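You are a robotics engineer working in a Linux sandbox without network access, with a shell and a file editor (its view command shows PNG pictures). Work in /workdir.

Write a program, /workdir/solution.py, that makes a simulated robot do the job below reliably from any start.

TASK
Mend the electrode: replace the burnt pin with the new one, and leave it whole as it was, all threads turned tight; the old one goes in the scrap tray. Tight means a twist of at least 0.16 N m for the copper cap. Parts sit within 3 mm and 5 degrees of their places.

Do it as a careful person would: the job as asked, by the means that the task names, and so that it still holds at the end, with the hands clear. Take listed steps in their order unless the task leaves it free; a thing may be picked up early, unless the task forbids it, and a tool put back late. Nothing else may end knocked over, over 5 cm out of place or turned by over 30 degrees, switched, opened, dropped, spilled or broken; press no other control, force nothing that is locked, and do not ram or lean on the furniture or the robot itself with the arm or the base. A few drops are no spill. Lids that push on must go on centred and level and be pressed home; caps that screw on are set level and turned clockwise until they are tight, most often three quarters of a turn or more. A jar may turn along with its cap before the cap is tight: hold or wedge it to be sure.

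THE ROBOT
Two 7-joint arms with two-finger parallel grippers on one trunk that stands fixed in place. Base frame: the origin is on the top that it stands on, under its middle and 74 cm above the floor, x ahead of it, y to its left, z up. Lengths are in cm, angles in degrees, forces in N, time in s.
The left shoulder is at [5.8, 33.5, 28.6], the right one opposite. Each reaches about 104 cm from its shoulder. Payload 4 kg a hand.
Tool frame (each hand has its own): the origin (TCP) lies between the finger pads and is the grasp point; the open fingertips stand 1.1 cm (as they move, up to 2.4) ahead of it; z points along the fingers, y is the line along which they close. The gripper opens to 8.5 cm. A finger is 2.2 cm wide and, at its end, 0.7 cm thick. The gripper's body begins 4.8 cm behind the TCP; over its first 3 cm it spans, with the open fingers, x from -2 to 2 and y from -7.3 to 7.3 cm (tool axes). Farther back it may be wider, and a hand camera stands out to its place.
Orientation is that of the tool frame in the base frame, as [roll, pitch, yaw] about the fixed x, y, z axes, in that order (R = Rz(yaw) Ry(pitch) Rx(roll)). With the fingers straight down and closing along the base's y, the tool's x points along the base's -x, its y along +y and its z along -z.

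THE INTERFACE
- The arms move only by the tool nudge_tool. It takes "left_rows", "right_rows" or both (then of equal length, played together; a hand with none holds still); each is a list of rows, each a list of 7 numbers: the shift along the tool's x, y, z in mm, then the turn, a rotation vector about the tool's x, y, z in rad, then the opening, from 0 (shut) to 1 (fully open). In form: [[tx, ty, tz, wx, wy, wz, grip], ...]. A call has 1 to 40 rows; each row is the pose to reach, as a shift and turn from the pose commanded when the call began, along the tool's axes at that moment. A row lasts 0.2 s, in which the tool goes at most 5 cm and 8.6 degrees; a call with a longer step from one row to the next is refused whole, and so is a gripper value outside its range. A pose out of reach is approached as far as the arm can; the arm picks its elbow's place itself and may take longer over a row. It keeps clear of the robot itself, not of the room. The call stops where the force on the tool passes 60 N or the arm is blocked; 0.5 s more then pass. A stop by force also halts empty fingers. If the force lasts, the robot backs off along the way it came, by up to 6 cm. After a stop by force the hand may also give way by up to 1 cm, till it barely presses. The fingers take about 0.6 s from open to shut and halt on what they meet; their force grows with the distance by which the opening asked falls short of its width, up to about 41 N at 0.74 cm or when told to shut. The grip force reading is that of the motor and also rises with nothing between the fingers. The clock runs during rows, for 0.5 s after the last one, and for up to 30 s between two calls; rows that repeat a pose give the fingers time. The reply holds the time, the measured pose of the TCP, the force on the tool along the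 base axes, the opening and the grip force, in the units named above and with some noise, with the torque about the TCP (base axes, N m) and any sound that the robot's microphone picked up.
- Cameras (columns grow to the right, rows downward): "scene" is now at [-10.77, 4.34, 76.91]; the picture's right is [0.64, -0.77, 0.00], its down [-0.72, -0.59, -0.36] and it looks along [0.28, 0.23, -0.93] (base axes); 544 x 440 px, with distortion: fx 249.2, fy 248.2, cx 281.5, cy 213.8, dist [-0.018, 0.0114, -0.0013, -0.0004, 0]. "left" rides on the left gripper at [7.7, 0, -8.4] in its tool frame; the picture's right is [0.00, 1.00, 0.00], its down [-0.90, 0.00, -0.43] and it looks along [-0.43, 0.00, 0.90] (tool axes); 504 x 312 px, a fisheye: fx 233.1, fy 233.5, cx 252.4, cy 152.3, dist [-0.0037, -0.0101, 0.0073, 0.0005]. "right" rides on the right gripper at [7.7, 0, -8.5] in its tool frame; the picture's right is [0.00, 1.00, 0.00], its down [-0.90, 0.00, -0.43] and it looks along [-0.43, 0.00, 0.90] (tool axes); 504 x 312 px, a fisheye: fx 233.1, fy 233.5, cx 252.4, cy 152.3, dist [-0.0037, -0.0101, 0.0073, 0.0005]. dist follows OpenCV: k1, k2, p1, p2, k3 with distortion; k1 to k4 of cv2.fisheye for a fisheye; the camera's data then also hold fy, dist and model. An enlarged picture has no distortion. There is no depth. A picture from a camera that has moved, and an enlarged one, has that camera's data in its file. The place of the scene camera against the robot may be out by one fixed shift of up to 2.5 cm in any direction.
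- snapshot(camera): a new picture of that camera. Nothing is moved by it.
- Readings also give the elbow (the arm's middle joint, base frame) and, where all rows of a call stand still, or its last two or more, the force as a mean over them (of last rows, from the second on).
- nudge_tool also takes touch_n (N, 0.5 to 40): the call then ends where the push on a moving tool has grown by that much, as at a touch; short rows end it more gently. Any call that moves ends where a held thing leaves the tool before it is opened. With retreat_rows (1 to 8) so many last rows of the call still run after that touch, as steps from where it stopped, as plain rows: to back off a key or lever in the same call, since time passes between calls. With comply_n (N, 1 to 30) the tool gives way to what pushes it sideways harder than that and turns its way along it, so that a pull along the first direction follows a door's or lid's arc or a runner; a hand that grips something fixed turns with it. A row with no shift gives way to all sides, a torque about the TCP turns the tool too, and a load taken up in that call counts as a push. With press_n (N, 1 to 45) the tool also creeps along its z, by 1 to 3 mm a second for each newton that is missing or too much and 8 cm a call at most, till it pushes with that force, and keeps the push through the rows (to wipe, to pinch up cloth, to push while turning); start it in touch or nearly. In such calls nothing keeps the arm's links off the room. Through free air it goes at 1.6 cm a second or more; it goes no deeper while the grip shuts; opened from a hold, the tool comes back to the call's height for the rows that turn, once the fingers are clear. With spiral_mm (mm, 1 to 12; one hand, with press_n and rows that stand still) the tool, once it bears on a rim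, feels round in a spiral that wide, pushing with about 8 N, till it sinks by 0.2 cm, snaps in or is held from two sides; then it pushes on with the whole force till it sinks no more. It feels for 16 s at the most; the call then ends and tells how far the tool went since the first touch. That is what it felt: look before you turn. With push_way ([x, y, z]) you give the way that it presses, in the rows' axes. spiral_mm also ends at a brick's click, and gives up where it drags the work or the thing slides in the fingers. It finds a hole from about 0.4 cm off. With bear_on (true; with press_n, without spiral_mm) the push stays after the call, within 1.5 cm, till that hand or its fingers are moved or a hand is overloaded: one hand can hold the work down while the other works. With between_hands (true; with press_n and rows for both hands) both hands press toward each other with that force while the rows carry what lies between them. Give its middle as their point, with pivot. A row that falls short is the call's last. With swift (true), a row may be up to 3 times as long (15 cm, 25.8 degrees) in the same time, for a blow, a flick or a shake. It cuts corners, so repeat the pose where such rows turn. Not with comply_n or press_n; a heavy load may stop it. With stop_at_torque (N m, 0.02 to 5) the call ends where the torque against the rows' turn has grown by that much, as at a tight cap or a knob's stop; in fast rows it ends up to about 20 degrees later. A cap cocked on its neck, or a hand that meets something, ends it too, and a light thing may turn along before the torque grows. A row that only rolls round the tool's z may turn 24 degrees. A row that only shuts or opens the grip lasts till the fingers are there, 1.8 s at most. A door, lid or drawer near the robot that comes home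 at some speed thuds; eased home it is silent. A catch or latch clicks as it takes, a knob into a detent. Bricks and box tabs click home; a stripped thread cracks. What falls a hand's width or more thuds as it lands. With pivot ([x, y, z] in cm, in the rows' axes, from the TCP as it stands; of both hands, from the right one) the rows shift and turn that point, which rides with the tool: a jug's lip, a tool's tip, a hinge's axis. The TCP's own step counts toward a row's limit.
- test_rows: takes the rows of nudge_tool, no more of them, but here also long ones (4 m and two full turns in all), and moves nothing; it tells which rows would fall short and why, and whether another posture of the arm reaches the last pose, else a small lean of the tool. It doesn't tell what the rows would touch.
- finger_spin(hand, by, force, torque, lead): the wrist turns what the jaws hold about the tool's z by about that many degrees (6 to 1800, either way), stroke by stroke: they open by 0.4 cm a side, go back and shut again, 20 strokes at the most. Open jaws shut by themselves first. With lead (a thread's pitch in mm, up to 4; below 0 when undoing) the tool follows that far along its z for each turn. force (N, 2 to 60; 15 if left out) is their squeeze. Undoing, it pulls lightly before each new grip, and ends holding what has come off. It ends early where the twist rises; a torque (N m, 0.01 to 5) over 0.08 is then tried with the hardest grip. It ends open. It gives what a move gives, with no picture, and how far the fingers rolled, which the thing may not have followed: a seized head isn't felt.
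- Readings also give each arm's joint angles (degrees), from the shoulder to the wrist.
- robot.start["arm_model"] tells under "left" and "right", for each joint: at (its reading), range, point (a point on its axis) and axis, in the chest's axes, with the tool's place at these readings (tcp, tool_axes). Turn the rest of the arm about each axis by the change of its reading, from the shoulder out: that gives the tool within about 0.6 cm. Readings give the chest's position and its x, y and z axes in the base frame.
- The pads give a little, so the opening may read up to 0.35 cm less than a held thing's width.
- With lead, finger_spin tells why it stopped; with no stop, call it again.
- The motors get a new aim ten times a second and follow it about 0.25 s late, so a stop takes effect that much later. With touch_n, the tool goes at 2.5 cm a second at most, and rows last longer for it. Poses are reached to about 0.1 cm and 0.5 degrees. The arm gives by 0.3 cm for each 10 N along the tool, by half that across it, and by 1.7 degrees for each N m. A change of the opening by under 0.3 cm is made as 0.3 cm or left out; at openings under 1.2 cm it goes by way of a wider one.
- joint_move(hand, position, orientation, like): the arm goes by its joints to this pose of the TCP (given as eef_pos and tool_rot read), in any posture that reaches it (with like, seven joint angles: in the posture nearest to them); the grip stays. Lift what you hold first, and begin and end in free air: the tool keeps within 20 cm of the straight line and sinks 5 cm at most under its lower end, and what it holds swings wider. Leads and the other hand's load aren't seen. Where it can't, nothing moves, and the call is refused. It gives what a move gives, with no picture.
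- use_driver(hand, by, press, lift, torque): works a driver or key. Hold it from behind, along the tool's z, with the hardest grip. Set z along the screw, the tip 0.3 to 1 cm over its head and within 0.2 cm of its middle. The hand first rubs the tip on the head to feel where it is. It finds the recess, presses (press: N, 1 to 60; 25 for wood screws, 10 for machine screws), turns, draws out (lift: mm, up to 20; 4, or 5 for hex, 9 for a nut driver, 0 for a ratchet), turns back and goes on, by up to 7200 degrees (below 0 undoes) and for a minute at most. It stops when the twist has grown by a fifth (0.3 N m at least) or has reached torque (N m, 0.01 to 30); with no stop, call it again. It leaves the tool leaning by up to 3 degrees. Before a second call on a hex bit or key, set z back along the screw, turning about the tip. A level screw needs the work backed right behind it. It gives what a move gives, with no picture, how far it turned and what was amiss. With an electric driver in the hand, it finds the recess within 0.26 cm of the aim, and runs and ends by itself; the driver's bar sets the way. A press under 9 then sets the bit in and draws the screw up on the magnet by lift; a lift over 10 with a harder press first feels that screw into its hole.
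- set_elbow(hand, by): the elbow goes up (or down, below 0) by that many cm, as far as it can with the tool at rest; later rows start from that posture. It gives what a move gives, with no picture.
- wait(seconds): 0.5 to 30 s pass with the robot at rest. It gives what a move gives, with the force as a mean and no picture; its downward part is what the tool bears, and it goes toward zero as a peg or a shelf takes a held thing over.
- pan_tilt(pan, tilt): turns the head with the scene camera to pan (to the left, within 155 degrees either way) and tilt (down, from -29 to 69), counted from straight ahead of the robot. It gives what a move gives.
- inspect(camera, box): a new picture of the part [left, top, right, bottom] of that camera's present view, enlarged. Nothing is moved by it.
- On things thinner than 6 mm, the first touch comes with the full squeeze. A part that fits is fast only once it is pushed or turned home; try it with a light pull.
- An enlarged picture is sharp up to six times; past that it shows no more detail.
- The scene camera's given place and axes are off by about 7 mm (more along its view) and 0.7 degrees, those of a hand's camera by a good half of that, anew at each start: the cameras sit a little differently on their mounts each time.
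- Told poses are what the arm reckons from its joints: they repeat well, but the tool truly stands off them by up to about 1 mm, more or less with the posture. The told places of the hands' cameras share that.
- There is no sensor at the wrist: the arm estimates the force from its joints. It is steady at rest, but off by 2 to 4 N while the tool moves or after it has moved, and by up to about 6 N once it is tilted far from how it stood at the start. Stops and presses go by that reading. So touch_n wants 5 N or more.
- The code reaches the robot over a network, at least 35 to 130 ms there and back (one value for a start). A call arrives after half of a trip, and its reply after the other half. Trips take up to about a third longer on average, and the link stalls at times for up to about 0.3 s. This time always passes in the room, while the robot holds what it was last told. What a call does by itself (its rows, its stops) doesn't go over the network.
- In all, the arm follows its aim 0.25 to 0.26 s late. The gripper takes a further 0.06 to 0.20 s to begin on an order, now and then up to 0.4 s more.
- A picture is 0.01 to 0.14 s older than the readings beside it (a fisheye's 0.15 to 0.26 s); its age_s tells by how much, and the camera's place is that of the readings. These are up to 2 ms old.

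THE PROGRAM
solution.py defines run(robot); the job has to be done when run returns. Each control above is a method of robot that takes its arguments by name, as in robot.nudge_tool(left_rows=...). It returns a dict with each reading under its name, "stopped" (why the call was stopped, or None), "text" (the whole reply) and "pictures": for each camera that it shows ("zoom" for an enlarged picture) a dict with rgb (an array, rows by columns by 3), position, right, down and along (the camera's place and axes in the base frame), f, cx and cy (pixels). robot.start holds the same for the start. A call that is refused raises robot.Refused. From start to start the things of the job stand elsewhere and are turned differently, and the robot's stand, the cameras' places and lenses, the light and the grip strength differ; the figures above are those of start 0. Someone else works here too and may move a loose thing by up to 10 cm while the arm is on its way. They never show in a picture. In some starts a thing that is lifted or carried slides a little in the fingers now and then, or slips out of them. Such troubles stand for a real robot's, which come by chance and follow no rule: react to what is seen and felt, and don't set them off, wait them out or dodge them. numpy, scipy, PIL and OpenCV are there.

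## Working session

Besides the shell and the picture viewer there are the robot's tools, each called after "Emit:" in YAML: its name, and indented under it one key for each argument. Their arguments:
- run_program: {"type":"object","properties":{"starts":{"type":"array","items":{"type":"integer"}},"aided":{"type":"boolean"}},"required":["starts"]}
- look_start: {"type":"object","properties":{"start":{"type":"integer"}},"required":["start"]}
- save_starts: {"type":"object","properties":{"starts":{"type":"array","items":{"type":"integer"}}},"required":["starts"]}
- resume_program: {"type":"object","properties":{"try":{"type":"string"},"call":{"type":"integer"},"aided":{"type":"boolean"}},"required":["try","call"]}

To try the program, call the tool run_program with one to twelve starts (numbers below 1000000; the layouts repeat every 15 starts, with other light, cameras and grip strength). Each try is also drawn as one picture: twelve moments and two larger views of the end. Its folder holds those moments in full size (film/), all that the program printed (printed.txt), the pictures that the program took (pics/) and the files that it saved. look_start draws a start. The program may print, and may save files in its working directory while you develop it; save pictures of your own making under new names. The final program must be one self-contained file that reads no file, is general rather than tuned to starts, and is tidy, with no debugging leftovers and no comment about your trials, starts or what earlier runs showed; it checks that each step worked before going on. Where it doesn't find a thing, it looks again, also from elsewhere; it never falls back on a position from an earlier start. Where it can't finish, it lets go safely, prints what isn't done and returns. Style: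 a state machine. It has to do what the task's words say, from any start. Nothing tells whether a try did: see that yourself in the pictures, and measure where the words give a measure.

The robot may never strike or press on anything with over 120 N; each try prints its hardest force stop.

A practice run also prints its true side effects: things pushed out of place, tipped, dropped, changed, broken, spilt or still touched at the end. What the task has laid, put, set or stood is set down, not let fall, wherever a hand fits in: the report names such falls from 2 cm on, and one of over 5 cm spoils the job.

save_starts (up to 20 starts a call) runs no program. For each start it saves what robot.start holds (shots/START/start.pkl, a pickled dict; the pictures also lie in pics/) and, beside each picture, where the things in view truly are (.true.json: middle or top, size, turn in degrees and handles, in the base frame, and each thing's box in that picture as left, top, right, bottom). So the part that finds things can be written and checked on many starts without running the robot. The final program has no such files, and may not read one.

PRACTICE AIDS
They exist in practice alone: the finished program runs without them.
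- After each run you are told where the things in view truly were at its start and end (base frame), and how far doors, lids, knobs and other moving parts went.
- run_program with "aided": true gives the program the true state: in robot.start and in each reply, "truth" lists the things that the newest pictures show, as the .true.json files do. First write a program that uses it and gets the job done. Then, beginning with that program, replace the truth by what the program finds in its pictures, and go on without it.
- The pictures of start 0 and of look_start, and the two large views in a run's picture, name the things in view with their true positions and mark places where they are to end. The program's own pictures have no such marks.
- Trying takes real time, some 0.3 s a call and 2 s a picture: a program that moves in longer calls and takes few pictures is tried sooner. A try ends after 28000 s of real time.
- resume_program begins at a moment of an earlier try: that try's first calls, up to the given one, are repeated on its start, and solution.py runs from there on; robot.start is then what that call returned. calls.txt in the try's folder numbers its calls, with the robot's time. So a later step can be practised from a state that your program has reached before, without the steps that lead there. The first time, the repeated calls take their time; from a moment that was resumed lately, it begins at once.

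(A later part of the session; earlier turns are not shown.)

```bash
cd /workdir && sed -n 560,1130p solution.py
```

```text
    def __init__(self, name, white):
        super().__init__(name)
        self.white = white

    def looks_right(self, view, pose):
        """Whether the shaft is white, as a new pin's is, or black, as a burnt one's."""
        shaft = pose(np.vstack([circle(0.2, z, 6) for z in (4.4, 4.7, 5.0)]))
        white = np.median(view.read(view.light, shaft)) > 0.4
        coloured = view.read(view.green | view.red | view.copper, shaft).mean() > 0.5
        return white == self.white and not (white and coloured)

    def in_fingers(self, view, start):
        """Its pose between upright jaws, from how far the collar's upper end has slid down."""
        heights, drops = np.r_[1.3:2.4:0.1, 2.8:3.9:0.1], np.arange(-2.4, 0.6, 0.04)
        front = unit(start.inverse()(view.camera.p) * [1, 1, 0])
        line = start(UP * heights[:, None] + front * np.interp(heights, PIN.z, PIN.radius)[:, None])
        copper = view.read(view.copper, line + UP * drops[:, None, None])
        scores = copper[:, heights < 2.6].mean(1) - copper[:, heights > 2.6].mean(1)
        drop = drops[scores > scores.max() - 0.05].mean()
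        clear = scores.max() > 0.7 and abs(lean_of(view.tool)) < 20
        return start.shifted(UP * drop) if clear and drop < -0.35 else start


class Bench:
    """What stands on the bench, and where its bare green top has been seen."""

    STEP = 0.5
    CELLS = lattice(np.arange(-10, 50, STEP), np.arange(-55, 55, STEP), [0.0]).reshape(120, 220, 3)

    def __init__(self, parts):
        self.parts = parts
        self.electrode = self.tray = None
        self.bare = np.zeros(self.CELLS.shape[:2], bool)
        self.clearance = np.zeros(self.bare.shape, np.float32)

    def depth(self, cells):
        """How far each of the marked cells lies inside their region."""
        return self.STEP * cv2.distanceTransform(cells.astype(np.uint8), cv2.DIST_L2, 5)

    def observe(self, view):
        self.bare |= view.read(view.green, self.CELLS) > 0.9
        known = self.bare.copy()
        for pose, half in ((self.electrode, PLATE), (self.tray, TRAY)):
            if pose:
                known |= Block(pose, half, 1.5, 0.0).beside(self.CELLS) < 0
        self.clearance = self.depth(known)

    def mark_taken(self, point):
        self.bare &= np.linalg.norm((self.CELLS - point)[..., :2], axis=2) > 2.5

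    def blocks(self, but=None):
        blocks = [part.block() for part in self.parts if part.pose and part is not but]
        if self.electrode:
            blocks += [Block(self.electrode, PLATE, 0.0, PLATE_TOP),
                       Block(self.electrode, (0.0, 2.7), 0.6, 5.0),
                       Block(self.electrode, (0.0, 0.0), 1.7, CAP_SEAT),
                       Block(self.electrode, (0.0, 0.0), 1.1, NECK_TOP)]
            blocks += [Block(self.electrode @ Pose(bolt), (0.0, 0.0), 0.55, 2.7)
                       for bolt in lattice([-2.75, 2.75], [-4.75, 4.75], [0.0])]
        if self.tray:
            for way in (*np.eye(3)[:2], *-np.eye(3)[:2]):
                wall = self.tray @ Pose(way * np.append(TRAY - 0.2, 0.0))
                blocks.append(Block(wall, (TRAY - 0.2) * (way[:2] == 0), 0.2, TRAY_TOP))
        return blocks

    def room(self, points):
        """How far the points are from any place where something unknown may stand."""
        cells = (points[:, 1::-1] - self.CELLS[0, 0, 1::-1]) / self.STEP
        return sample(self.clearance, cells) - 0.2

    def gaps(self, points, but=None):
        """The least distance of the points from unknown things, each obstacle and the robot."""
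        unknown = apart(self.room(points), points[:, 2] - STAND_TOP - 0.2).min()
        return np.array([unknown, *(block.distance(points).min()
                                    for block in self.blocks(but) + ROBOT_BLOCKS)])

    def supports(self, point):
        """The heights of the tops on which a thing at that point may rest."""
        if Block(self.electrode, PLATE, 0.0, 0.0).beside(point) < 0:
            return [PLATE_TOP]
        if self.in_tray(point):
            return [TRAY_FLOOR]
        return [0.0, STAND_TOP] if self.room(point[None]) < 0.0 else [0.0]

    def in_tray(self, point, margin=0.0):
        return self.tray is not None and Block(self.tray, TRAY, 0.0, 0.0).beside(point) < -margin

    def on_electrode(self, pose):
        return np.linalg.norm((pose.p - self.electrode.p)[:2]) < 1.0 and pose.p[2] > PIN_SEAT - 0.5

    def spots(self, but, base):
        """Roomy places near the electrode, away from the robot and the bench's edge, with costs."""
        gaps = [block.beside(self.CELLS) for block in self.blocks(but)]
        room = np.min([self.depth(self.bare), *gaps], 0)
        from_edge = self.depth(self.depth(self.clearance == 0) < 4.0) - 4.0
        cost = 0.06 * np.linalg.norm(self.CELLS - self.electrode.p, axis=2)
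        for distance, keep, weight in (
                (room, 6.0, 1.0), (from_edge, 14.0, 0.2),
                (self.CELLS[..., 0], 9.0, 0.5), (-np.abs(self.CELLS[..., 1]), -28.0, 1.0),
                (np.linalg.norm(self.CELLS, axis=2), 17.0, 0.3),
                (np.linalg.norm(self.CELLS - base, axis=2), 27.0, 0.3),
                (np.linalg.norm(self.CELLS - base * [1, -1, 1], axis=2), 21.0, 0.3)):
            cost += weight * np.maximum(keep - distance, 0.0)
        cost[room < 2.5] = np.inf
        for _ in range(10):
            best = np.unravel_index(np.argmin(cost), cost.shape)
            if np.isfinite(cost[best]):
                yield self.CELLS[best], cost[best]
            cost[np.linalg.norm(self.CELLS - self.CELLS[best], axis=2) < 4.0] = np.inf

    def electrode_shadow(self, view):
        nipples = box_points(np.array([[-0.7, -3.4, 3.6], [0.7, 3.4, 5.0]]), 2.0)
        return view.shadow([self.electrode(BODY.cloud * [1.1, 1.1, 1.0]), self.electrode(nipples)])


def frame_points(half, height):
    """Points round a rectangle of these half sides."""
    points = lattice(np.linspace(-1, 1, 7), np.linspace(-1, 1, 9), [1.0])
    return points[np.abs(points[:, :2]).max(1) == 1] * [*half, height]


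def match_rectangle(view, image, inside, outside, centres):
    """The pose that best puts the inside points on the image's high values, the rest on low."""
    best = None
    for yaw in range(-90, 90, 3):
        R = turn(UP * yaw)
        scores = (view.read(image, centres[:, None] + inside @ R.T).mean(1)
                  - 0.5 * view.read(image, centres[:, None] + outside @ R.T).mean(1))
        if best is None or scores.max() > best[0]:
            best = scores.max(), Pose(centres[np.argmax(scores)], R)
    return best[1]


def plate_pose(view, centre):
    """The electrode's pose at that centre, turned as its plate is."""
    return match_rectangle(view, ~view.green, frame_points(PLATE - 0.4, PLATE_TOP),
                           frame_points(PLATE + 0.8, 1.0), centre[None] * [1, 1, 0])


TRAY_POINTS = np.vstack([frame_points(TRAY - 0.4, TRAY_TOP), frame_points(TRAY - 0.8, TRAY_FLOOR)])


def tray_evidence(view):
    """For each pixel: 1 if it is red, -1 if it is not, 0 if the hand hides it."""
    return np.where(view.red, 1.0, -1.0) * ~view.hand_shadow()


def tray_shares(view, pose):
    """The shares of a tray at that pose that show red, and that show another colour."""
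    seen = view.read(tray_evidence(view), pose(TRAY_POINTS))
    return (seen > 0).mean(), (seen < 0).mean()


def tray_pose(view):
    """The scrap tray's pose, if nearly all of it shows in the view."""
    image = tray_evidence(view)
    for ray, area in view.blobs(image > 0, TRAY_TOP):
        if area < 50:
            continue
        pose = Pose(view.along(ray, 1.5) * [1, 1, 0])
        for half, step in ((4.0, 0.8), (0.8, 0.2)):
            centres = pose.p + lattice(span(half, step), span(half, step), [0.0])
            pose = match_rectangle(view, image, TRAY_POINTS, frame_points(TRAY + 0.9, 1.5), centres)
        if tray_shares(view, pose)[0] > 0.8:
            return pose
    return None


# ------------------------------------------------------------------------------------------ arm

FULL_OPEN = 8.5
CLEAR_HEIGHT = 24.0


class Setback(Exception):
    """A step did not work out, so that things must be looked at anew."""


def mismatch(a, b):
    """How far apart two tool poses put the TCP and the things near it."""
    points = [[0.0, 0.0, 0.0], [0.0, 0.0, 5.0], [4.0, 0.0, 0.0]]
    return np.linalg.norm(a(points) - b(points), axis=1).max()


def toward_middle(place):
    """The level way from a place to where both arms reach with ease."""
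    return unit((np.array([22.0, 0.0, 0.0]) - place) * [1, 1, 0])


def told_place(picture):
    axes = np.array([picture[way] for way in ("right", "down", "along")]).T
    return Pose(picture["position"], turn(turn_of(axes)))


class Arm:
    """One arm with its gripper and camera.

    aim is the pose last commanded; load is the loose part held, grasp its pose in the tool, and
    lean_taken the hand's lean when it took it.
    """

    def __init__(self, robot, name):
        self.robot, self.name, self.base = robot, name, ARM_BASES[name]
        self.side = 1 if name == "right" else -1
        self.reply = robot.start
        self.aim, self.opening = self.tool, FULL_OPEN
        self.load = self.grasp = self.lean_taken = None
        self.lens = robot.start["pictures"][name]
        self.mount = self.told_mount = self.tool.inverse() @ told_place(self.lens)
        self.calibrated = False

    @property
    def tool(self):
        turned = Rotation.from_euler("xyz", self.reply[self.name + "_tool_rot"], degrees=True)
        return Pose(self.reply[self.name + "_eef_pos"], turned.as_matrix())

    @property
    def width(self):
        return float(self.reply[self.name + "_grip_width"])

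    @property
    def wrist_flipped(self):
        return abs(self.reply[self.name + "_joint angles"][4]) > 100

    def twist(self, pose):
        """About how far the wrist is wound up at that pose."""
        return wrap(azimuth_of(pose) - bearing(pose.p - self.base))

    def path(self, start, goal, step=4.0, sweep=8.0):
        """Poses from start to goal that turn the hand the way that its wrist can go."""
        spin = (bearing(goal.p - self.base) + self.twist(goal)
                - bearing(start.p - self.base) - self.twist(start))
        swing = turn_of(turn(-spin * UP) @ goal.R @ start.R.T)
        count = max(np.linalg.norm(goal.p - start.p) / step,
                    (abs(spin) + np.linalg.norm(swing)) / sweep)
        return [Pose(start.p + share * (goal.p - start.p),
                     turn(share * spin * UP) @ turn(share * swing) @ start.R)
                for share in np.linspace(0.0, 1.0, int(count) + 2)[1:]]

    def halfway(self, start, goal):
        """An upright pose between the two that keeps clear of the arm's own base and the mast."""
        place = (start.p + goal.p) / 2
        place[0] = max(place[0], 20.0)
        away = (place - self.base) * [1, 1, 0]
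        place += unit(away) * max(32.0 - np.linalg.norm(away), 0.0)
        return Pose(place, tool_axes(bearing(away) + (self.twist(start) + self.twist(goal)) / 2))

    def rows(self, poses):
        steps = [self.aim.inverse() @ pose for pose in poses]
        rows = [[*10 * step.p, *np.radians(turn_of(step.R)), self.opening / FULL_OPEN]
                for step in steps]
        return {self.name + "_rows": np.array(rows).tolist()}

    def reaches(self, poses):
        """Whether the arm can go through these poses, one after the other."""
        chain = [self.aim]
        for pose in poses:
            chain += self.path(chain[-1], pose, 15.0, 45.0)
        try:
            return "every row is in reach" in self.robot.test_rows(**self.rows(chain[1:]))["text"]
        except self.robot.Refused:
            return False

    def play(self, poses, **options):
        """Goes through the poses in one call; False if it was stopped on the way."""
        start = self.aim
        self.reply = self.robot.nudge_tool(**self.rows(poses), **options)
        self.aim = poses[-1]
        if "on the row's line" in self.reply["text"]:
            way = unit(self.aim.p - start.p)
            self.aim = Pose(start.p + way * (way @ (self.tool.p - start.p)), start.R)
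        elif self.reply["stopped"] or "press_n" in options:
            self.aim = self.tool
        self.feel_load()
        return not self.reply["stopped"]

    def feel_load(self):
        """Raises a setback if the load has gone, once it has had time to come to rest."""
        gone = "left the tool" in self.reply["text"]
        if self.load and (gone or self.width < 0.5 * self.load.width):
            part, self.load = self.load, None
            part.pose, part.lost_at = None, (self.tool @ self.grasp).p
            self.reply = self.robot.wait(seconds=3.0)
            raise Setback(f"the {part.name} slipped out of the fingers")

    def move(self, goal, step=4.0):
        """Goes to the goal through free air.  A small miss is partly made up for in later moves."""
        for _ in range(3):
            poses = self.path(self.aim, goal, step) + [goal, goal]
            for first in range(0, len(poses), 20):
                if not self.play(poses[first:first + 20]):
                    raise Setback(f"the {self.name} arm was stopped: {self.reply['stopped']}")
            if mismatch(self.tool, goal) < 0.22:
                miss = goal.inverse() @ self.tool
                self.aim = goal @ Pose(0.4 * miss.p, turn(0.4 * turn_of(miss.R)))
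                return
            self.aim = self.tool
        if mismatch(self.tool, goal) > 0.5:
            raise Setback(f"the {self.name} arm fell short of its aim")

    def lower(self, goal, force, slack):
        """Goes down to the goal, or to a firm touch; False if that is over slack above it."""
        for _ in range(4):
            before = self.tool.p[2]
            step = max(0.2, (self.aim.p[2] - goal.p[2]) / 30)
            self.play(self.path(self.aim, goal, step), touch_n=force)
            if self.tool.p[2] - goal.p[2] < slack:
                return True
            if before - self.tool.p[2] < 0.15:
                break
        return False

    def roll(self, angle, step=20.0, **options):
        """Turns the hand about its own axis, clockwise from above; False if it was stopped."""
        shares = np.linspace(0.0, 1.0, int(np.ceil(abs(angle) / step)) + 1)[1:]
        return self.play([self.aim.rolled(angle * share) for share in shares], **options)

    def grip(self, opening):
        self.opening = min(opening, FULL_OPEN)
        self.play([self.aim] * 3)

    def rise(self):
        """Goes up clear of the bench, aslant or turning if the arm can't go straight up."""
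        top = self.aim.at_height(CLEAR_HEIGHT)
        if self.aim.p[2] < CLEAR_HEIGHT - 0.5:
            goals = [Pose(top.p + toward_middle(top.p) * back, turn(UP * by) @ top.R)
                     for by in (0, 45, -45, 90, -90) for back in (0.0, 6.0)]
            self.move(next((goal for goal in goals if self.reaches([goal])), goals[0]), 2.5)

    def swing_to(self, place, azimuth):
        """Goes by the joints to a place high over the bench, in the usual elbow-up posture."""
        self.rise()
        goal = Pose(place, tool_axes(azimuth))
        shoulder, wrist = self.side * bearing(goal.p - self.base), self.side * self.twist(goal)
        like = np.array([shoulder, 20, 0, 90, 0, 70, wrist])
        turned = Rotation.from_matrix(goal.R).as_euler("xyz", degrees=True)
        try:
            self.reply = self.robot.joint_move(hand=self.name, position=goal.p.tolist(),
                                               orientation=turned.tolist(), like=like.tolist())
            self.aim = self.tool
        except self.robot.Refused:
            self.move(goal)

    def make_ready(self):
        self.swing_to([26.0, 0.0, 28.0], 0.0)

    def park(self):
        self.swing_to([30.0, -62.0 * self.side, 34.0], -40.0 * self.side)

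    def view(self, picture):
        tool = told_place(picture) @ self.told_mount.inverse()
        return View(picture, tool, self.mount, self.width)

    def snapshot(self):
        return self.view(self.robot.snapshot(camera=self.name)["pictures"][self.name])

    def zoom(self, point, half):
        """An enlarged view of what lies within half cm of the point; None if it is out of sight."""
        wide = View(self.lens, self.tool, self.mount, self.width)
        centre, reach = wide.project(point), max(36.0, half / wide.pixel_size(point))
        if not wide.frames(centre, 15):
            return None
        box = np.clip([centre - reach, centre + reach], 0, wide.size).round().astype(int)
        reply = self.robot.inspect(camera=self.name, box=box.ravel().tolist())
        return self.view(reply["pictures"]["zoom"])

    def calibrate(self):
        """Finds how the camera truly sits on the hand, from the edges of the open fingers."""
        self.grip(FULL_OPEN)
        for _ in range(4):
            zooms = [self.zoom(self.tool([0.5, side * 4.5, -0.7]), 2.7) for side in (1, -1)]
            views = [View(zoom.picture, Pose(), self.mount, FULL_OPEN) for zoom in zooms]
            shifts = lattice(span(1.2, 0.06), span(1.2, 0.06), span(1.5, 0.15)) @ self.mount.R.T
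            spread = [0.5, 0.5, 0.5, 0.4, 0.4, 0.4]
            pads, _ = fit(views, OPEN_PADS, [Pose()], shifts, spread, blur=3.0)
            pads, share = refine(views, OPEN_PADS, pads, spread)
            if share > 0.75:
                self.mount, self.calibrated = pads.inverse() @ self.mount, True
                return
            self.move(self.aim.rolled(-25.0 * self.side))
        raise Setback(f"the {self.name} camera does not show its fingers clearly")


# ------------------------------------------------------------------------- looking and handling

# One way to do a step.  make() gives the tool's pose from what is known by then.  The hand needs
# room there at that opening, comes down from rise cm higher, and must manage the poses in then.
Option = namedtuple("Option", "cost make opening rise then", defaults=(0.0, ()))

LOOK_HEIGHT = 18.0
LEANS = (0, -15, 15, -35, 30, 45, 55)
AS_IT_LAY = 16.0  # the cost of putting a fallen part down no better than it was


def pads_at(R, point, width, contact):
    """The tool pose with that tool point over the point, and the pads' lowest corner as low."""
    lowest = fingertip(width) * R[2, 2] - 1.1 * abs(R[2, 0])
    return Pose([*(point - R @ contact)[:2], point[2] - lowest], R)


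def lies(pose):
    return 30 < pose.tilt < 150


def lean_cost(lean):
    """A cost for leaning the hand so far at the bench, which its camera or its wrist then nears."""
    return np.interp(wrap(lean), [-46, -36, 0, 46, 58], [3.0, 0.8, 0.0, 0.8, 1.5], np.inf, np.inf)


def slant_of(grasp):
    """How far a held part's axis is from pointing back along the fingers."""
    return np.degrees(np.arctan2(grasp.axis[0], -grasp.axis[2]))


class Handler:
    """Finds, picks up and puts down the loose parts, with one arm at a time."""

    def __init__(self, robot):
        self.arms = [Arm(robot, "right"), Arm(robot, "left")]
        self.arm = self.worker = None
        self.cap = Cap("copper cap")
        self.burnt, self.new = Pin("burnt pin", white=False), Pin("new pin", white=True)
        self.bench = Bench([self.cap, self.burnt, self.new])
        self.failed_grips, self.makeshift = [], False

    def use(self, arm):
        """Parks the other arm and brings this one over the bench."""
        if arm is not self.arm:
            next(other for other in self.arms if other is not arm).park()
            self.arm = arm
            arm.make_ready()
        if not arm.calibrated:
            arm.calibrate()

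    # Planning

    def routes(self, goal):
        """Waypoints to the goal: up, across at the lowest height that is clear, and down.

        The first way goes straight across, the second upright and round the front of the robot.
        """
        arm = self.arm
        points = hand_points(round(arm.width, 1))
        if arm.load:
            points = np.vstack([points, arm.grasp(arm.load.shape.cloud)])
        for detour in (False, True):
            for z in np.arange(goal.p[2], 32.0, 1.5):
                way = [arm.aim.at_height(max(z, arm.aim.p[2])), goal.at_height(z)]
                if detour:
                    first, last = (Pose(pose.p, tool_axes(azimuth_of(pose))) for pose in way)
                    way[1:1] = [first, arm.halfway(first, last), last]
                poses = sum((arm.path(*leg, 2.0, 12.0) for leg in pairwise(way)), way[:1])
                gaps = self.bench.gaps(np.vstack([pose(points) for pose in poses]))
                if gaps[:-len(ROBOT_BLOCKS)].min() > 1.2 and gaps.min() > 0.0:
                    yield way + [goal]
                    break

    def strain(self, pose, points, but):
        """A cost for how near the hand comes to things and how awkward the pose is for the arm."""
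        twist, placed = abs(self.arm.twist(pose)), pose(points)
        if twist > 150 or placed[:, 2].min() < 0.1:
            return np.inf
        gaps = self.bench.gaps(placed, but)
        if gaps.min() < 0.1:
            return np.inf
        wrist = np.linalg.norm((pose(-28.0 * UP) - self.arm.base)[:2])
        return ((np.maximum(1.5 - gaps, 0.0) ** 2).sum() + 0.6 * (twist / 150) ** 2
                + 0.2 * max(25.0 - wrist, 0.0) + 0.5 * max(10.0 - pose(self.arm.mount.p)[2], 0.0))

    def ranked(self, options, but):
        """Yields the options for which the hand has room, with their poses, the best first.

        Once one has been passed over, those that are much like it go to the back.
        """
        arm, poses = self.arm, [option.make() for option in options]
        marks = np.array([pose([[0.0, 0.0, -28.0], [9.0, 0.0, -9.0]]) for pose in poses])
        costs, weighed = np.array([option.cost for option in options], float), set()
        while np.isfinite(costs).any():
            best = int(np.argmin(costs))
            option, pose = options[best], poses[best]
            if best in weighed:
                yield option, pose
                unlike = np.linalg.norm(marks - marks[best], axis=2).max(1)
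                costs += np.where(unlike < 1.5, np.inf, unlike < 6.0)
            else:
                weighed.add(best)
                points = hand_points(round(option.opening, 1), but.width if but else None)
                cost = self.strain(pose, points, but)
                for later in option.then if cost < np.inf else ():
                    cost = max(cost, self.strain(later, points, but))
                costs[best] += cost + abs(arm.twist(pose) - arm.twist(arm.aim)) / 600

    def go_best(self, options, but=None):
        """Takes the hand to the start of the best option that it can do; None if there is none."""
        arm = self.arm
        if arm.wrist_flipped and abs(lean_of(arm.aim)) < 10:
            arm.make_ready()
        for option, pose in islice(self.ranked(list(options), but), 40):
            for way in self.routes(pose.shifted(UP * option.rise)):
                if arm.reaches([*way, pose, *option.then]):
                    for waypoint in way:
                        if mismatch(arm.aim, waypoint) > 0.15:
                            arm.move(waypoint, 1.5 if waypoint is way[-1] else 2.5)
                    return option
        return None

    def hover(self, place, azimuth=None, height=LOOK_HEIGHT):
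        """Brings the camera over a place, on the side of that azimuth if it can; False if not."""
        arm = self.arm
        azimuth = azimuth_of(arm.aim) if azimuth is None else azimuth
        if arm.aim.p[2] < height - 0.5 and not arm.reaches([arm.aim.at_height(height)]):
            arm.make_ready()
        inward = toward_middle(place)
        poses = [(Pose(place + inward * back, tool_axes(azimuth + by)).at_height(height),
                  abs(by) / 60 + back / 4) for back in (0, 5, 10) for by in range(-180, 180, 30)]
        options = [Option(cost, lambda pose=pose: pose, arm.width) for pose, cost in poses]
        return self.go_best(options) is not None

    def lookouts(self, place):
        """Goes round a place and then all round the electrode, and yields a view at each stop."""
        centre, azimuth = self.bench.electrode.p, azimuth_of(self.arm.aim)
        stops = [(place, azimuth + by, LOOK_HEIGHT) for by in (0, 110, -110)]
        stops += [(centre + 13.0 * heading(way), by, 24.0)
                  for by in (0, 90 * self.arm.side) for way in (90, -90, 180, 0)]
        for stop in stops:
            if self.hover(*stop):
                yield self.glance()

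    # Looking

    def glance(self):
        """A wide view, from which the map of the bench and the tray's place are kept up."""
        view, bench = self.arm.snapshot(), self.bench
        if bench.tray is None or tray_shares(view, bench.tray)[1] > 0.12:
            bench.tray = tray_pose(view) or bench.tray
        bench.observe(view)
        return view

    def hiding(self, part):
        others = [(other.shape, other.pose) for other in self.bench.parts
                  if other.pose and other is not part]
        return others + [(BODY, self.bench.electrode)]

    def copper_blobs(self, view, part, least=0.1):
        """Rays to the copper patches that no known thing accounts for, the likeliest first.

        least is the share of the part's own copper that such a patch must show.
        """
        others = [other.cloud() for other in self.bench.parts if other.pose and other is not part]
        known = view.hand_shadow() | view.shadow(others) | self.bench.electrode_shadow(view)
        ranked = []
        for ray, area in view.blobs(view.copper & ~known, part.heart):
            point, share = view.along(ray, part.heart), area / part.area
            away = np.linalg.norm(point - self.bench.electrode.p)
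            if point[0] > -4.0 and away < 40.0 and least < share < 10.0:
                ranked.append((abs(np.log(share)) + away / 20, ray))
        return [ray for _, ray in sorted(ranked, key=lambda item: item[0])]

    def identify(self, part, view, ray):
        """Whether the part rests, one way or another, where that ray of the view comes down."""
        close = self.arm.zoom(view.along(ray, part.heart + 0.5), 5.5)
        if close is None:
            return False
        tops = {top for z in (1.0, PLATE_TOP + 1.0)
                for top in self.bench.supports(view.along(ray, z))}
        best, best_share = None, GOOD_FIT
        for turns, blur in part.stances():
            shifts = lattice(span(0.9, blur / 40), span(0.9, blur / 40), [0.0])
            for top in tops:
                starts = [part.resting(R, view, ray, top) for R in turns]
```

```bash
cd /workdir && sed -n 1130,1690p solution.py
```

```text
                starts = [part.resting(R, view, ray, top) for R in turns]
                pose, share = fit([close], part.shape, starts, shifts, part.spread(starts[0]),
                                  hiding=self.hiding(part), blur=blur)
                if share > best_share and part.looks_right(close, pose):
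                    best, best_share = pose, share
            if best_share > GOOD_FIT + 0.15:
                break
        part.pose = best or part.pose
        return best is not None

    def recheck(self, part):
        """Whether the part is still about where it was; its pose is then made exact."""
        close = self.arm.zoom(part.middle(), 3.6)
        if close is None:
            return False
        shifts = lattice(span(0.5, 0.04), span(0.5, 0.04), [0.0])
        pose, share = fit([close], part.shape, [part.pose], shifts, part.spread(part.pose),
                          hiding=self.hiding(part))
        if share > GOOD_FIT - 0.1:
            part.pose = pose
        return share > GOOD_FIT - 0.1

    def see_on_electrode(self, part):
        """Whether the part sits on the electrode, seated or not; its pose is then made exact."""
        seat = self.bench.electrode.p + UP * part.seat
        close = self.arm.zoom(seat + UP * 2.5, 3.8)
        if close is None:
            return False
        for turns, shifts, blur in part.perches():
            starts = [Pose(seat, R) for R in turns]
            pose, share = fit([close], part.shape, starts, shifts, part.spread(starts[0]),
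                              hiding=self.hiding(part), blur=blur)
            if share > GOOD_FIT and part.looks_right(close, pose):
                part.pose = pose
                return True
        return False

    def spot(self, part, view):
        """Whether the part can be made out from where the hand is now."""
        place = part.pose.p if part.pose else part.lost_at
        if part.pose and not self.bench.on_electrode(part.pose):
            if self.recheck(part):
                return True
        elif place is not None and np.linalg.norm((place - self.bench.electrode.p)[:2]) < 7.0:
            if self.see_on_electrode(part):
                return True
        part.pose, part.lost_at = None, place
        return any(self.identify(part, view, ray) for ray in self.copper_blobs(view, part)[:3])

    def find(self, part):
        place = part.pose.p if part.pose else part.lost_at
        views = self.lookouts(self.bench.electrode.p if place is None else place)
        if not any(self.spot(part, view) for view in views):
            raise Setback(f"the {part.name} is nowhere to be seen")

    def find_tray(self):
        place = (self.bench.tray or self.bench.electrode).p
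        for view in self.lookouts(place):
            pose = tray_pose(view)
            if pose:
                self.bench.tray = pose
                return view
        raise Setback("the scrap tray is nowhere to be seen")

    def see_grasp(self):
        """Measures how the load sits in the fingers now, as it may have slid."""
        arm = self.arm
        if not self.makeshift:
            close = arm.zoom((arm.tool @ arm.grasp)(UP * arm.load.shape.length / 2), 3.4)
            arm.grasp = close.tool.inverse() @ arm.load.in_fingers(close, close.tool @ arm.grasp)

    # Picking up

    def grip_pose(self, part, azimuth, lean, aside=(0.0, 0.0, 0.0)):
        """The tool pose for a grip, moved aside; the azimuth counts from the part's direction."""
        pose, shape = part.pose, part.shape
        width = shape.length if lies(pose) and azimuth % 180 == 90 else part.width
        facing = azimuth + (bearing(pose.axis) if lies(pose) else pose.yaw)
        R = tool_axes(facing, lean)
        if lies(pose):
            along = shape.length / 2 if azimuth % 180 else part.hold_lying
            point = pose(UP * along) - UP * 0.8 * shape.radius.max()
            contact = [-np.clip(R[2, 0] / 0.3, -1, 1) * 1.1, 0.0, fingertip(width)]
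        else:
            point = pose(UP * (part.hold_upright if pose.tilt < 90 else 2.3))
            contact = [0.0, 0.0, fingertip(width) - 1.0]
        return pads_at(R, point + turn(UP * facing) @ aside, width, contact)

    def grips(self, part, askew):
        """The ways to take the part.  A fallen one is best taken aslant, to be stood up.

        Askew grips are for where the others have no room, and serve only to move the part clear.
        """
        cloud, middle, fallen = part.cloud(), part.middle(), lies(part.pose)
        azimuths, asides = range(0, 360, 180 if fallen else part.symmetry), np.zeros((1, 3))
        if askew:
            raised = np.arange(0.0, 0.3 * part.width if fallen else 1.9, 0.6)
            azimuths, asides = range(0, 360, 30), lattice(span(0.6, 0.6), span(0.35, 0.35), raised)
        for azimuth, lean, aside in product(azimuths, LEANS, asides):
            make = partial(self.grip_pose, part, azimuth, lean, aside)
            pose = make()
            slant = 0.0 if askew or part is self.burnt else slant_of(pose.inverse() @ part.pose)
            later = min(more + lean_cost(slant - tilt) for tilt, more in part.rests.items())
            sight = self.bench.electrode.inverse()(segment(pose(self.arm.mount.p), middle, 15)[0])
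            blind = BODY.holds(sight, -1.0).any() and not self.bench.on_electrode(part.pose)
            cost = (lean_cost(lean) + min(later, AS_IT_LAY) + min(abs(slant), 40.0) / 25
                    + 1.5 * blind + np.linalg.norm(aside) + (askew and azimuth % 90 > 0)
                    + 3.0 * sum(mismatch(pose, other) < 1.0 for other in self.failed_grips))
            opening = max(np.ptp(cloud @ pose.R[:, 1]) + 1.2, part.width + 1.7)
            rise = max(cloud[:, 2].max() + 1.5 - pose(UP * fingertip(part.width))[2], 3.0) + 1.0
            yield Option(cost, make, opening, rise, [pose.shifted(UP * 9.0)])

    def hold(self, part):
        """Takes note that the shut fingers hold the part, which they centre and square."""
        arm = self.arm
        grasp = arm.tool.inverse() @ part.pose
        if not self.makeshift:
            spin = 30.0 if arm.width > part.width + 0.25 else 0.0
            R = turn([0.0, -slant_of(grasp), 0.0]) @ np.diag([1.0, -1.0, -1.0]) @ turn(UP * spin)
            grasp = Pose(grasp.p * [1, 0, 1], R)
        arm.load, arm.grasp, arm.lean_taken, part.pose = part, grasp, lean_of(arm.tool), None

    def pick_up(self, part):
        """Takes the part from where it was just seen; False if this arm can't get at it."""
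        arm, on_electrode = self.arm, self.bench.on_electrode(part.pose)
        arm.grip(part.width + 1.7)
        plain = self.go_best(self.grips(part, askew=False), part)
        option = plain or self.go_best(self.grips(part, askew=True), part)
        if option is None:
            return False
        self.makeshift = plain is None
        self.failed_grips.append(option.make())
        if option.opening > arm.opening:
            arm.grip(option.opening)
        if not on_electrode and not self.recheck(part):
            raise Setback(f"the {part.name} is no longer where it was")
        arm.move(option.make().shifted(UP * (option.rise - 1.0)), 1.5)
        if not arm.lower(option.make(), 8.0, 0.25):
            raise Setback(f"the hand met something on its way down to the {part.name}")
        if not on_electrode and lean_of(arm.aim) > -20 and not self.recheck(part):
            raise Setback(f"the {part.name} is no longer where it was")
        if mismatch(arm.tool, option.make()) > 0.12:
            arm.move(option.make(), 0.3)
        arm.grip(0.0)
        if not 0.75 * part.width < arm.width < option.opening - 0.5:
            raise Setback(f"the fingers missed the {part.name}")
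        self.failed_grips.clear()
        self.hold(part)
        self.lift((PIN_TOP if part is self.cap else NECK_TOP) if on_electrode else 2.0)
        return True

    def lift(self, top):
        """Draws the load slowly straight up till it is well above that height."""
        arm = self.arm
        lowest = (arm.aim @ arm.grasp)(arm.load.shape.cloud)[:, 2].min()
        arm.move(arm.aim.shifted(UP * max(top + 1.6 - lowest, 1.0)), 0.7)
        self.see_grasp()

    # Putting down

    def put_pose(self, point, azimuth, tilt):
        """The tool pose that rests the load at the point, tilted toward the azimuth."""
        shape = self.arm.load.shape
        R = tool_axes(azimuth, slant_of(self.arm.grasp) - tilt)
        load = Pose(R=R) @ self.arm.grasp
        middle = load(UP * shape.length / 2) if lies(load) else load.p
        return Pose([*(point - middle)[:2], point[2] - load(shape.cloud)[:, 2].min()], R)

    def puts(self, point, tilts, rise, cost=0.0, azimuths=range(0, 360, 20)):
        """The ways to put the load at the point; tilts gives each allowed tilt its cost."""
        for tilt, more in tilts.items():
            total = cost + more + lean_cost(slant_of(self.arm.grasp) - tilt)
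            for azimuth in azimuths if total < np.inf else ():
                make = partial(self.put_pose, point, azimuth, tilt)
                yield Option(total, make, self.arm.width + 1.5, rise)

    def carry(self, options):
        """Brings the load over its place and returns the option taken."""
        option = self.go_best(options)
        if option is None:
            raise Setback(f"there is no way to put the {self.arm.load.name} down")
        self.see_grasp()
        return option

    def touch_down(self, option, near, force):
        """Lines the load up near its place and lowers it; False if it stays well above that."""
        arm, goal = self.arm, option.make()
        arm.move(goal.shifted(UP * near), 1.0)
        slack = 0.45 if arm.load is self.cap else 0.8
        if arm.lower(goal.shifted(UP * -0.2), force, slack):
            return True
        self.see_grasp()
        return arm.tool.p[2] - option.make().p[2] < (2.5 if self.makeshift else slack - 0.2)

    def let_go(self):
        """Opens the fingers and draws the hand up out of the way."""
        arm = self.arm
        if arm.load:
            arm.load.pose, arm.load = arm.tool @ arm.grasp, None
        arm.grip(arm.width + 1.5)
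        arm.move(arm.aim.shifted(UP * 5.0), 1.0)

    def set_down(self):
        """Puts the load on a free spot: standing if it can, else with its top to the front."""
        arm, part, options = self.arm, self.arm.load, []
        tilts = {slant_of(arm.grasp) - arm.lean_taken: AS_IT_LAY}
        if not self.makeshift:
            tilts.update(part.rests)
        for spot, cost in self.bench.spots(part, self.worker.base):
            for option in self.puts(spot, tilts, 4.5, cost):
                pose = option.make() @ arm.grasp
                turned_away = lies(pose) * (1.0 - pose.axis[0])
                options.append(option._replace(cost=option.cost + 4.0 * turned_away))
        if not self.touch_down(self.carry(options), 3.0 if self.makeshift else 1.2, 6.0):
            self.bench.mark_taken((arm.tool @ arm.grasp).p)
            raise Setback(f"the {part.name} met something above the bench")
        self.let_go()
        if part.pose.tilt < 10:
            part.pose = Pose(part.pose.p * [1, 1, 0], turn(UP * part.pose.yaw))
        else:
            part.pose, part.lost_at = None, part.middle()


# ---------------------------------------------------------------------------- the state machine

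class Job(Handler):
    """Each state is a method that does one step and returns the name of the next state.

    survey, measure, unscrew, stow_cap, take_burnt, scrap, take_new, insert, take_cap, put_cap,
    tighten, finish: that is the order when all goes well.  The states that take a part begin by
    looking where it is, and each state that puts one down leads back there to have that checked.
    After a setback, recover names the state to go on with.
    """

    AFTER_SETBACK = {"stow_cap": "unscrew", "scrap": "take_burnt", "insert": "take_new",
                     "put_cap": "take_cap", "tighten": "take_cap"}
    MAX_VISITS = 12

    def __init__(self, robot):
        super().__init__(robot)
        self.cap_yaw = None
        self.scrapped = self.seated = self.tight = False

    def survey(self):
        self.use(self.arms[0])
        for y, azimuth in ((8, 0), (-10, 0), (22, 0), (8, 70), (-8, 70)):
            place = np.array([21.0, y, 0.0])
            if self.hover(place, azimuth, 26.0) and self.spot_electrode(self.glance()):
                break
        else:
            raise Setback("the electrode is nowhere to be seen")
        if self.bench.tray is None:
            self.find_tray()
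        self.worker = max(self.arms, key=lambda arm: min(
            np.linalg.norm(self.bench.electrode.p - arm.base) - 5.0,
            np.linalg.norm(self.bench.tray.p - arm.base)))
        return "measure"

    def spot_electrode(self, view):
        blobs = view.blobs(view.copper & ~view.hand_shadow(), 7.0)
        for ray, area in sorted(blobs, key=lambda blob: abs(np.log(blob[1] / 18.0)))[:3]:
            point = view.along(ray, 7.0)
            close = self.arm.zoom(point, 6.0) if area > 6.0 and point[0] > 3.0 else None
            if close:
                shifts = lattice(span(2.5, 0.06), span(2.5, 0.06), [0.0])
                starts = [Pose(point * [1, 1, 0])]
                pose, share = fit([close], WHOLE, starts, shifts, [0.5, 0.5, 0, 0, 0, 0])
                if share > GOOD_FIT:
                    self.place_electrode(plate_pose(view, pose.p))
                    return True
        return False

    def place_electrode(self, pose):
        self.bench.electrode = pose
        self.cap.pose, self.burnt.pose = pose.shifted(UP * CAP_SEAT), pose.shifted(UP * PIN_SEAT)

    def measure(self):
        """Fixes the electrode's axis from three sides, and makes sure that the new pin is there."""
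        self.use(self.worker)
        electrode, places = self.bench.electrode, []
        middle = bearing(electrode.p - self.arm.base)
        starts = [Pose(self.cap.pose.p, R) for R in self.cap.spins()]
        shifts = lattice(span(0.6, 0.04), span(0.6, 0.04), [0.0])
        for by in (-120, 0, 120):
            if self.hover(electrode.p, middle + by * self.arm.side, 16.0):
                close = self.arm.zoom(electrode.p + UP * 8.0, 3.8)
                pose, share = fit([close], CAP, starts, shifts, [0.5, 0.5, 0.02, 0.0, 0.0, 3.0],
                                  hiding=self.hiding(self.cap))
                if share > GOOD_FIT:
                    places.append(pose.p * [1, 1, 0])
                    self.cap_yaw = pose.yaw
                view = self.glance()
                if self.new.pose is None:
                    self.spot(self.new, view)
        if not places:
            return "survey"
        self.place_electrode(Pose(np.mean(places, axis=0), electrode.R))
        if self.new.pose is None:
            self.find(self.new)
        return "unscrew"

    def straddle_cap(self, stroke):
        """Lowers the open fingers beside two flats of the cap, where such strokes are free."""
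        arm, cap = self.arm, self.cap
        cap.pose = Pose(self.bench.electrode.p + UP * cap.pose.p[2], turn(UP * cap.pose.yaw))
        arm.grip(4.5)
        starts = [self.grip_pose(cap, azimuth, 0.0) for azimuth in range(0, 360, 60)]
        option = self.go_best([Option(0.0, lambda start=start: start, 4.5, 6.5,
                                      [start.rolled(stroke * share) for share in (0.33, 0.67, 1.0)])
                               for start in starts if abs(arm.twist(start) - stroke) < 150], cap)
        if option is None:
            raise Setback("the hand can't turn round the cap")
        arm.move(option.make().shifted(UP * 3.2), 1.5)
        if not arm.lower(option.make(), 8.0, 0.25):
            raise Setback("the hand met something on its way down to the cap")

    def grip_flats(self, opening):
        self.arm.grip(opening)
        if abs(self.arm.width - self.cap.width) > 0.15:
            raise Setback("the fingers are not on the cap's flats")

    def unscrew(self):
        """Turns the cap back, stroke by stroke, till it follows a light pull."""
        self.use(self.worker)
        self.find(self.cap)
        if not self.bench.on_electrode(self.cap.pose):
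            return "take_burnt"
        if self.cap.pose.p[2] > THREAD_START + 0.35:
            self.fetch(self.cap)
            return "stow_cap"
        arm = self.arm
        self.straddle_cap(-120.0)
        for _ in range(15):
            self.grip_flats(0.0)
            low = arm.tool.p[2]
            if not arm.roll(-120.0):
                raise Setback("the cap does not turn")
            turned = arm.aim
            arm.play([turned.shifted(UP * 0.4)] * 3)
            if arm.tool.p[2] - low > 0.3:
                self.cap.pose = arm.tool @ Pose(UP * (fingertip(arm.width) + self.cap.hold_upright),
                                                np.diag([1.0, -1.0, -1.0]))
                self.makeshift = False
                self.hold(self.cap)
                self.lift(PIN_TOP)
                return "stow_cap"
            arm.play([turned.shifted(UP * PITCH / 3)])
            arm.grip(4.5)
            arm.roll(120.0)
        raise Setback("the cap does not come off")

    def stow_cap(self):
        self.set_down()
        return "take_burnt"

    def fetch(self, part):
        """Picks the part up, with the other arm if the working one can't get at it."""
        for arm in sorted(self.arms, key=lambda arm: arm is not self.worker):
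            if arm is not self.arm:
                self.use(arm)
                self.find(part)
            if self.pick_up(part):
                return
        raise Setback(f"neither hand can get at the {part.name}")

    def must_regrip(self):
        """Whether the load is in the wrong hand, or sits too badly in it to be fitted."""
        arm = self.arm
        return (arm is not self.worker or abs(slant_of(arm.grasp)) > 37 or self.makeshift
                or abs(arm.width - arm.load.width) > 0.15)

    def scrap_in_tray(self):
        """Whether a look into the tray shows a pin's collar lying there."""
        view = self.find_tray()
        rays = self.copper_blobs(view, self.burnt, 0.6)
        return any(self.bench.in_tray(view.along(ray, 1.1), 0.7) for ray in rays)

    def take_burnt(self):
        self.use(self.worker)
        if self.burnt.pose is None and self.scrap_in_tray():
            self.scrapped = True
            return "finish" if self.tight else "take_new"
        self.scrapped = False
        self.find(self.burnt)
        self.fetch(self.burnt)
        return "scrap"

    def scrap(self):
        """Rests the burnt pin on the tray's floor, lying or well tilted, and lets go."""
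        if self.makeshift:
            self.set_down()
            return "take_burnt"
        self.find_tray()
        tray = self.bench.tray
        tilts = {90: 0.0, -90: 0.0, 70: 0.3, -70: 0.3, 50: 0.5, -50: 0.5, 40: 1.2, -40: 1.2}
        options = []
        for along in (0.0, -2.0, 2.0):
            options += self.puts(tray([0.0, along, TRAY_FLOOR]), tilts, 5.0, abs(along) / 6)
        option = self.carry(options)
        red, other = tray_shares(self.arm.snapshot(), tray)
        if other > 0.35 * (red + other):
            raise Setback("the scrap tray is no longer where it was")
        if not self.touch_down(option, 1.0, 6.0):
            raise Setback("the burnt pin met something above the tray's floor")
        self.let_go()
        self.burnt.pose, self.burnt.lost_at = None, tray.p
        return "take_burnt"

    def take_new(self):
        self.use(self.worker)
        self.find(self.new)
        pose = self.new.pose
        self.seated = self.bench.on_electrode(pose) and pose.p[2] < PIN_SEAT + 0.3 and pose.tilt < 5
        if self.seated:
            return "take_cap"
        self.fetch(self.new)
        return "insert"

    def put_on_electrode(self, height, clear):
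        """Lowers the load down the electrode's axis to that height, feeling for it if it sticks."""
        arm, part = self.arm, self.arm.load
        if self.must_regrip():
            self.set_down()
            return
        azimuths = self.cap_yaw + np.arange(0, 360, part.symmetry)
        place, near = self.bench.electrode.p + UP * height, clear + 0.6 - height
        option = self.carry(self.puts(place, {0: 0.0}, near + 1.4, azimuths=azimuths))
        for spiral in (1.5, 2.0, 3.0, 5.0):
            if self.touch_down(option, near, 7.0):
                break
            down = (arm.aim.R.T @ -UP).tolist()
            arm.play([arm.aim] * 2, press_n=10.0, spiral_mm=spiral, push_way=down)
            self.see_grasp()
            near = arm.tool.p[2] - option.make().p[2] + 0.4
            if near < 0.75:
                break
            arm.move(arm.aim.shifted(UP * 0.4), 0.4)
        else:
            self.makeshift = True
            self.lift(clear)
            self.remeasure()
            raise Setback(f"the {part.name} does not go down on the electrode")
        self.let_go()

    def remeasure(self):
        """Fixes the electrode's axis anew from beside it, with the arm as it is now."""
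        arm, electrode = self.arm, self.bench.electrode
        arm.move(arm.aim.shifted(-3.5 * heading(azimuth_of(arm.aim))), 2.0)
        close = arm.zoom(electrode.p + UP * 7.0, 3.8)
        hiding = [(arm.load.shape, arm.tool @ arm.grasp)] + self.hiding(None)[:-1]
        shifts = lattice(span(0.4, 0.03), span(0.4, 0.03), [0.0])
        pose, share = fit([close], BODY, [electrode], shifts, [0.3, 0.3, 0, 0, 0, 0], hiding=hiding)
        if share > GOOD_FIT:
            self.bench.electrode = pose

    def insert(self):
        self.put_on_electrode(PIN_SEAT, NECK_TOP)
        return "take_new"

    def take_cap(self):
        self.use(self.worker)
        self.find(self.cap)
        pose = self.cap.pose
        level = pose.p[2] < THREAD_START + 0.35 and pose.tilt < 3
        if self.bench.on_electrode(pose) and (level or pose.p[2] < THREAD_START - 0.05):
            return "tighten"
        self.fetch(self.cap)
        return "put_cap"

    def put_cap(self):
        self.put_on_electrode(THREAD_START, PIN_TOP)
        return "take_cap"

    def meets_resistance(self, angle, flats):
        """Turns the cap on; True once it holds so fast that its corners wedge the jaws apart.

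        Against a squeeze of about 18 N that takes 0.3 N m, well over the twist that is asked.
        """
        arm, wedged = self.arm, flats + 0.05
        end = azimuth_of(arm.aim) - angle
        for _ in range(6):
            left = wrap(azimuth_of(arm.aim) - end)
            if left < 2.0 or arm.width >= wedged:
                break
            if not arm.roll(left, 10.0, stop_at_torque=0.4) and arm.width < wedged:
                arm.roll(4.0, 2.0)
        return arm.width >= wedged

    def tighten(self):
        """Screws the cap on till it resists.  It is tight if it is then down on its seat."""
        arm, foot, flats = self.arm, self.cap.pose.p[2], np.inf
        self.straddle_cap(120.0)
        for _ in range(12):
            self.grip_flats(2.7)
            arm.play([arm.aim.shifted(UP * -0.12)])
            flats = min(flats, arm.width)
            resisted = self.meets_resistance(120.0, flats)
            if resisted:
                break
            sunk = np.clip(foot - CAP_SEAT, 0.0, PITCH / 3)
            foot -= sunk
            arm.play([arm.aim.shifted(UP * (0.12 - sunk))])
            arm.grip(4.5)
            arm.roll(-120.0)
        self.let_go()
        self.find(self.cap)
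        self.tight = resisted and self.cap.pose.p[2] < CAP_SEAT + 0.2
        return "take_burnt" if self.tight else "unscrew" if resisted else "take_cap"

    def finish(self):
        self.arm.rise()
        print("Done: the new pin is in, the cap is tight and the burnt pin lies in the scrap tray.")
        return None

    def recover(self, state):
        """Frees the fingers unless they carry something, and names the state to go on with."""
        arm = self.arm
        if arm and arm.load:
            if arm.load is self.cap:
                return "put_cap" if self.seated else "stow_cap"
            return "insert" if arm.load is self.new else "scrap"
        if arm and arm.opening < arm.width - 0.1:
            self.let_go()
        return self.AFTER_SETBACK.get(state, state)

    def give_up(self, robot):
        """Puts down what is held, draws the hand back and tells what is left to do."""
        for _ in range(3 if self.arm else 0):
            try:
                if self.arm.load:
                    self.set_down()
                self.arm.rise()
                break
            except (Setback, robot.Refused) as trouble:
                print(f"While stopping: {trouble}")
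                self.makeshift = True
        steps = {"the burnt pin is not in the scrap tray": self.scrapped,
                 "the new pin is not in the electrode": self.seated,
                 "the cap is not screwed on tight": self.tight}
        print("Not finished: " + "; ".join(step for step, done in steps.items() if not done) + ".")


def run(robot):
    job = Job(robot)
    state, failed, visits = "survey", False, Counter()
    while state:
        visits[state] += 1
        if visits[state] > job.MAX_VISITS:
            job.give_up(robot)
            return
        try:
            if failed:
                failed, state = False, job.recover(state)
            state = getattr(job, state)()
        except (Setback, robot.Refused) as trouble:
            print(f"{state}: {trouble}")
            failed = True
```

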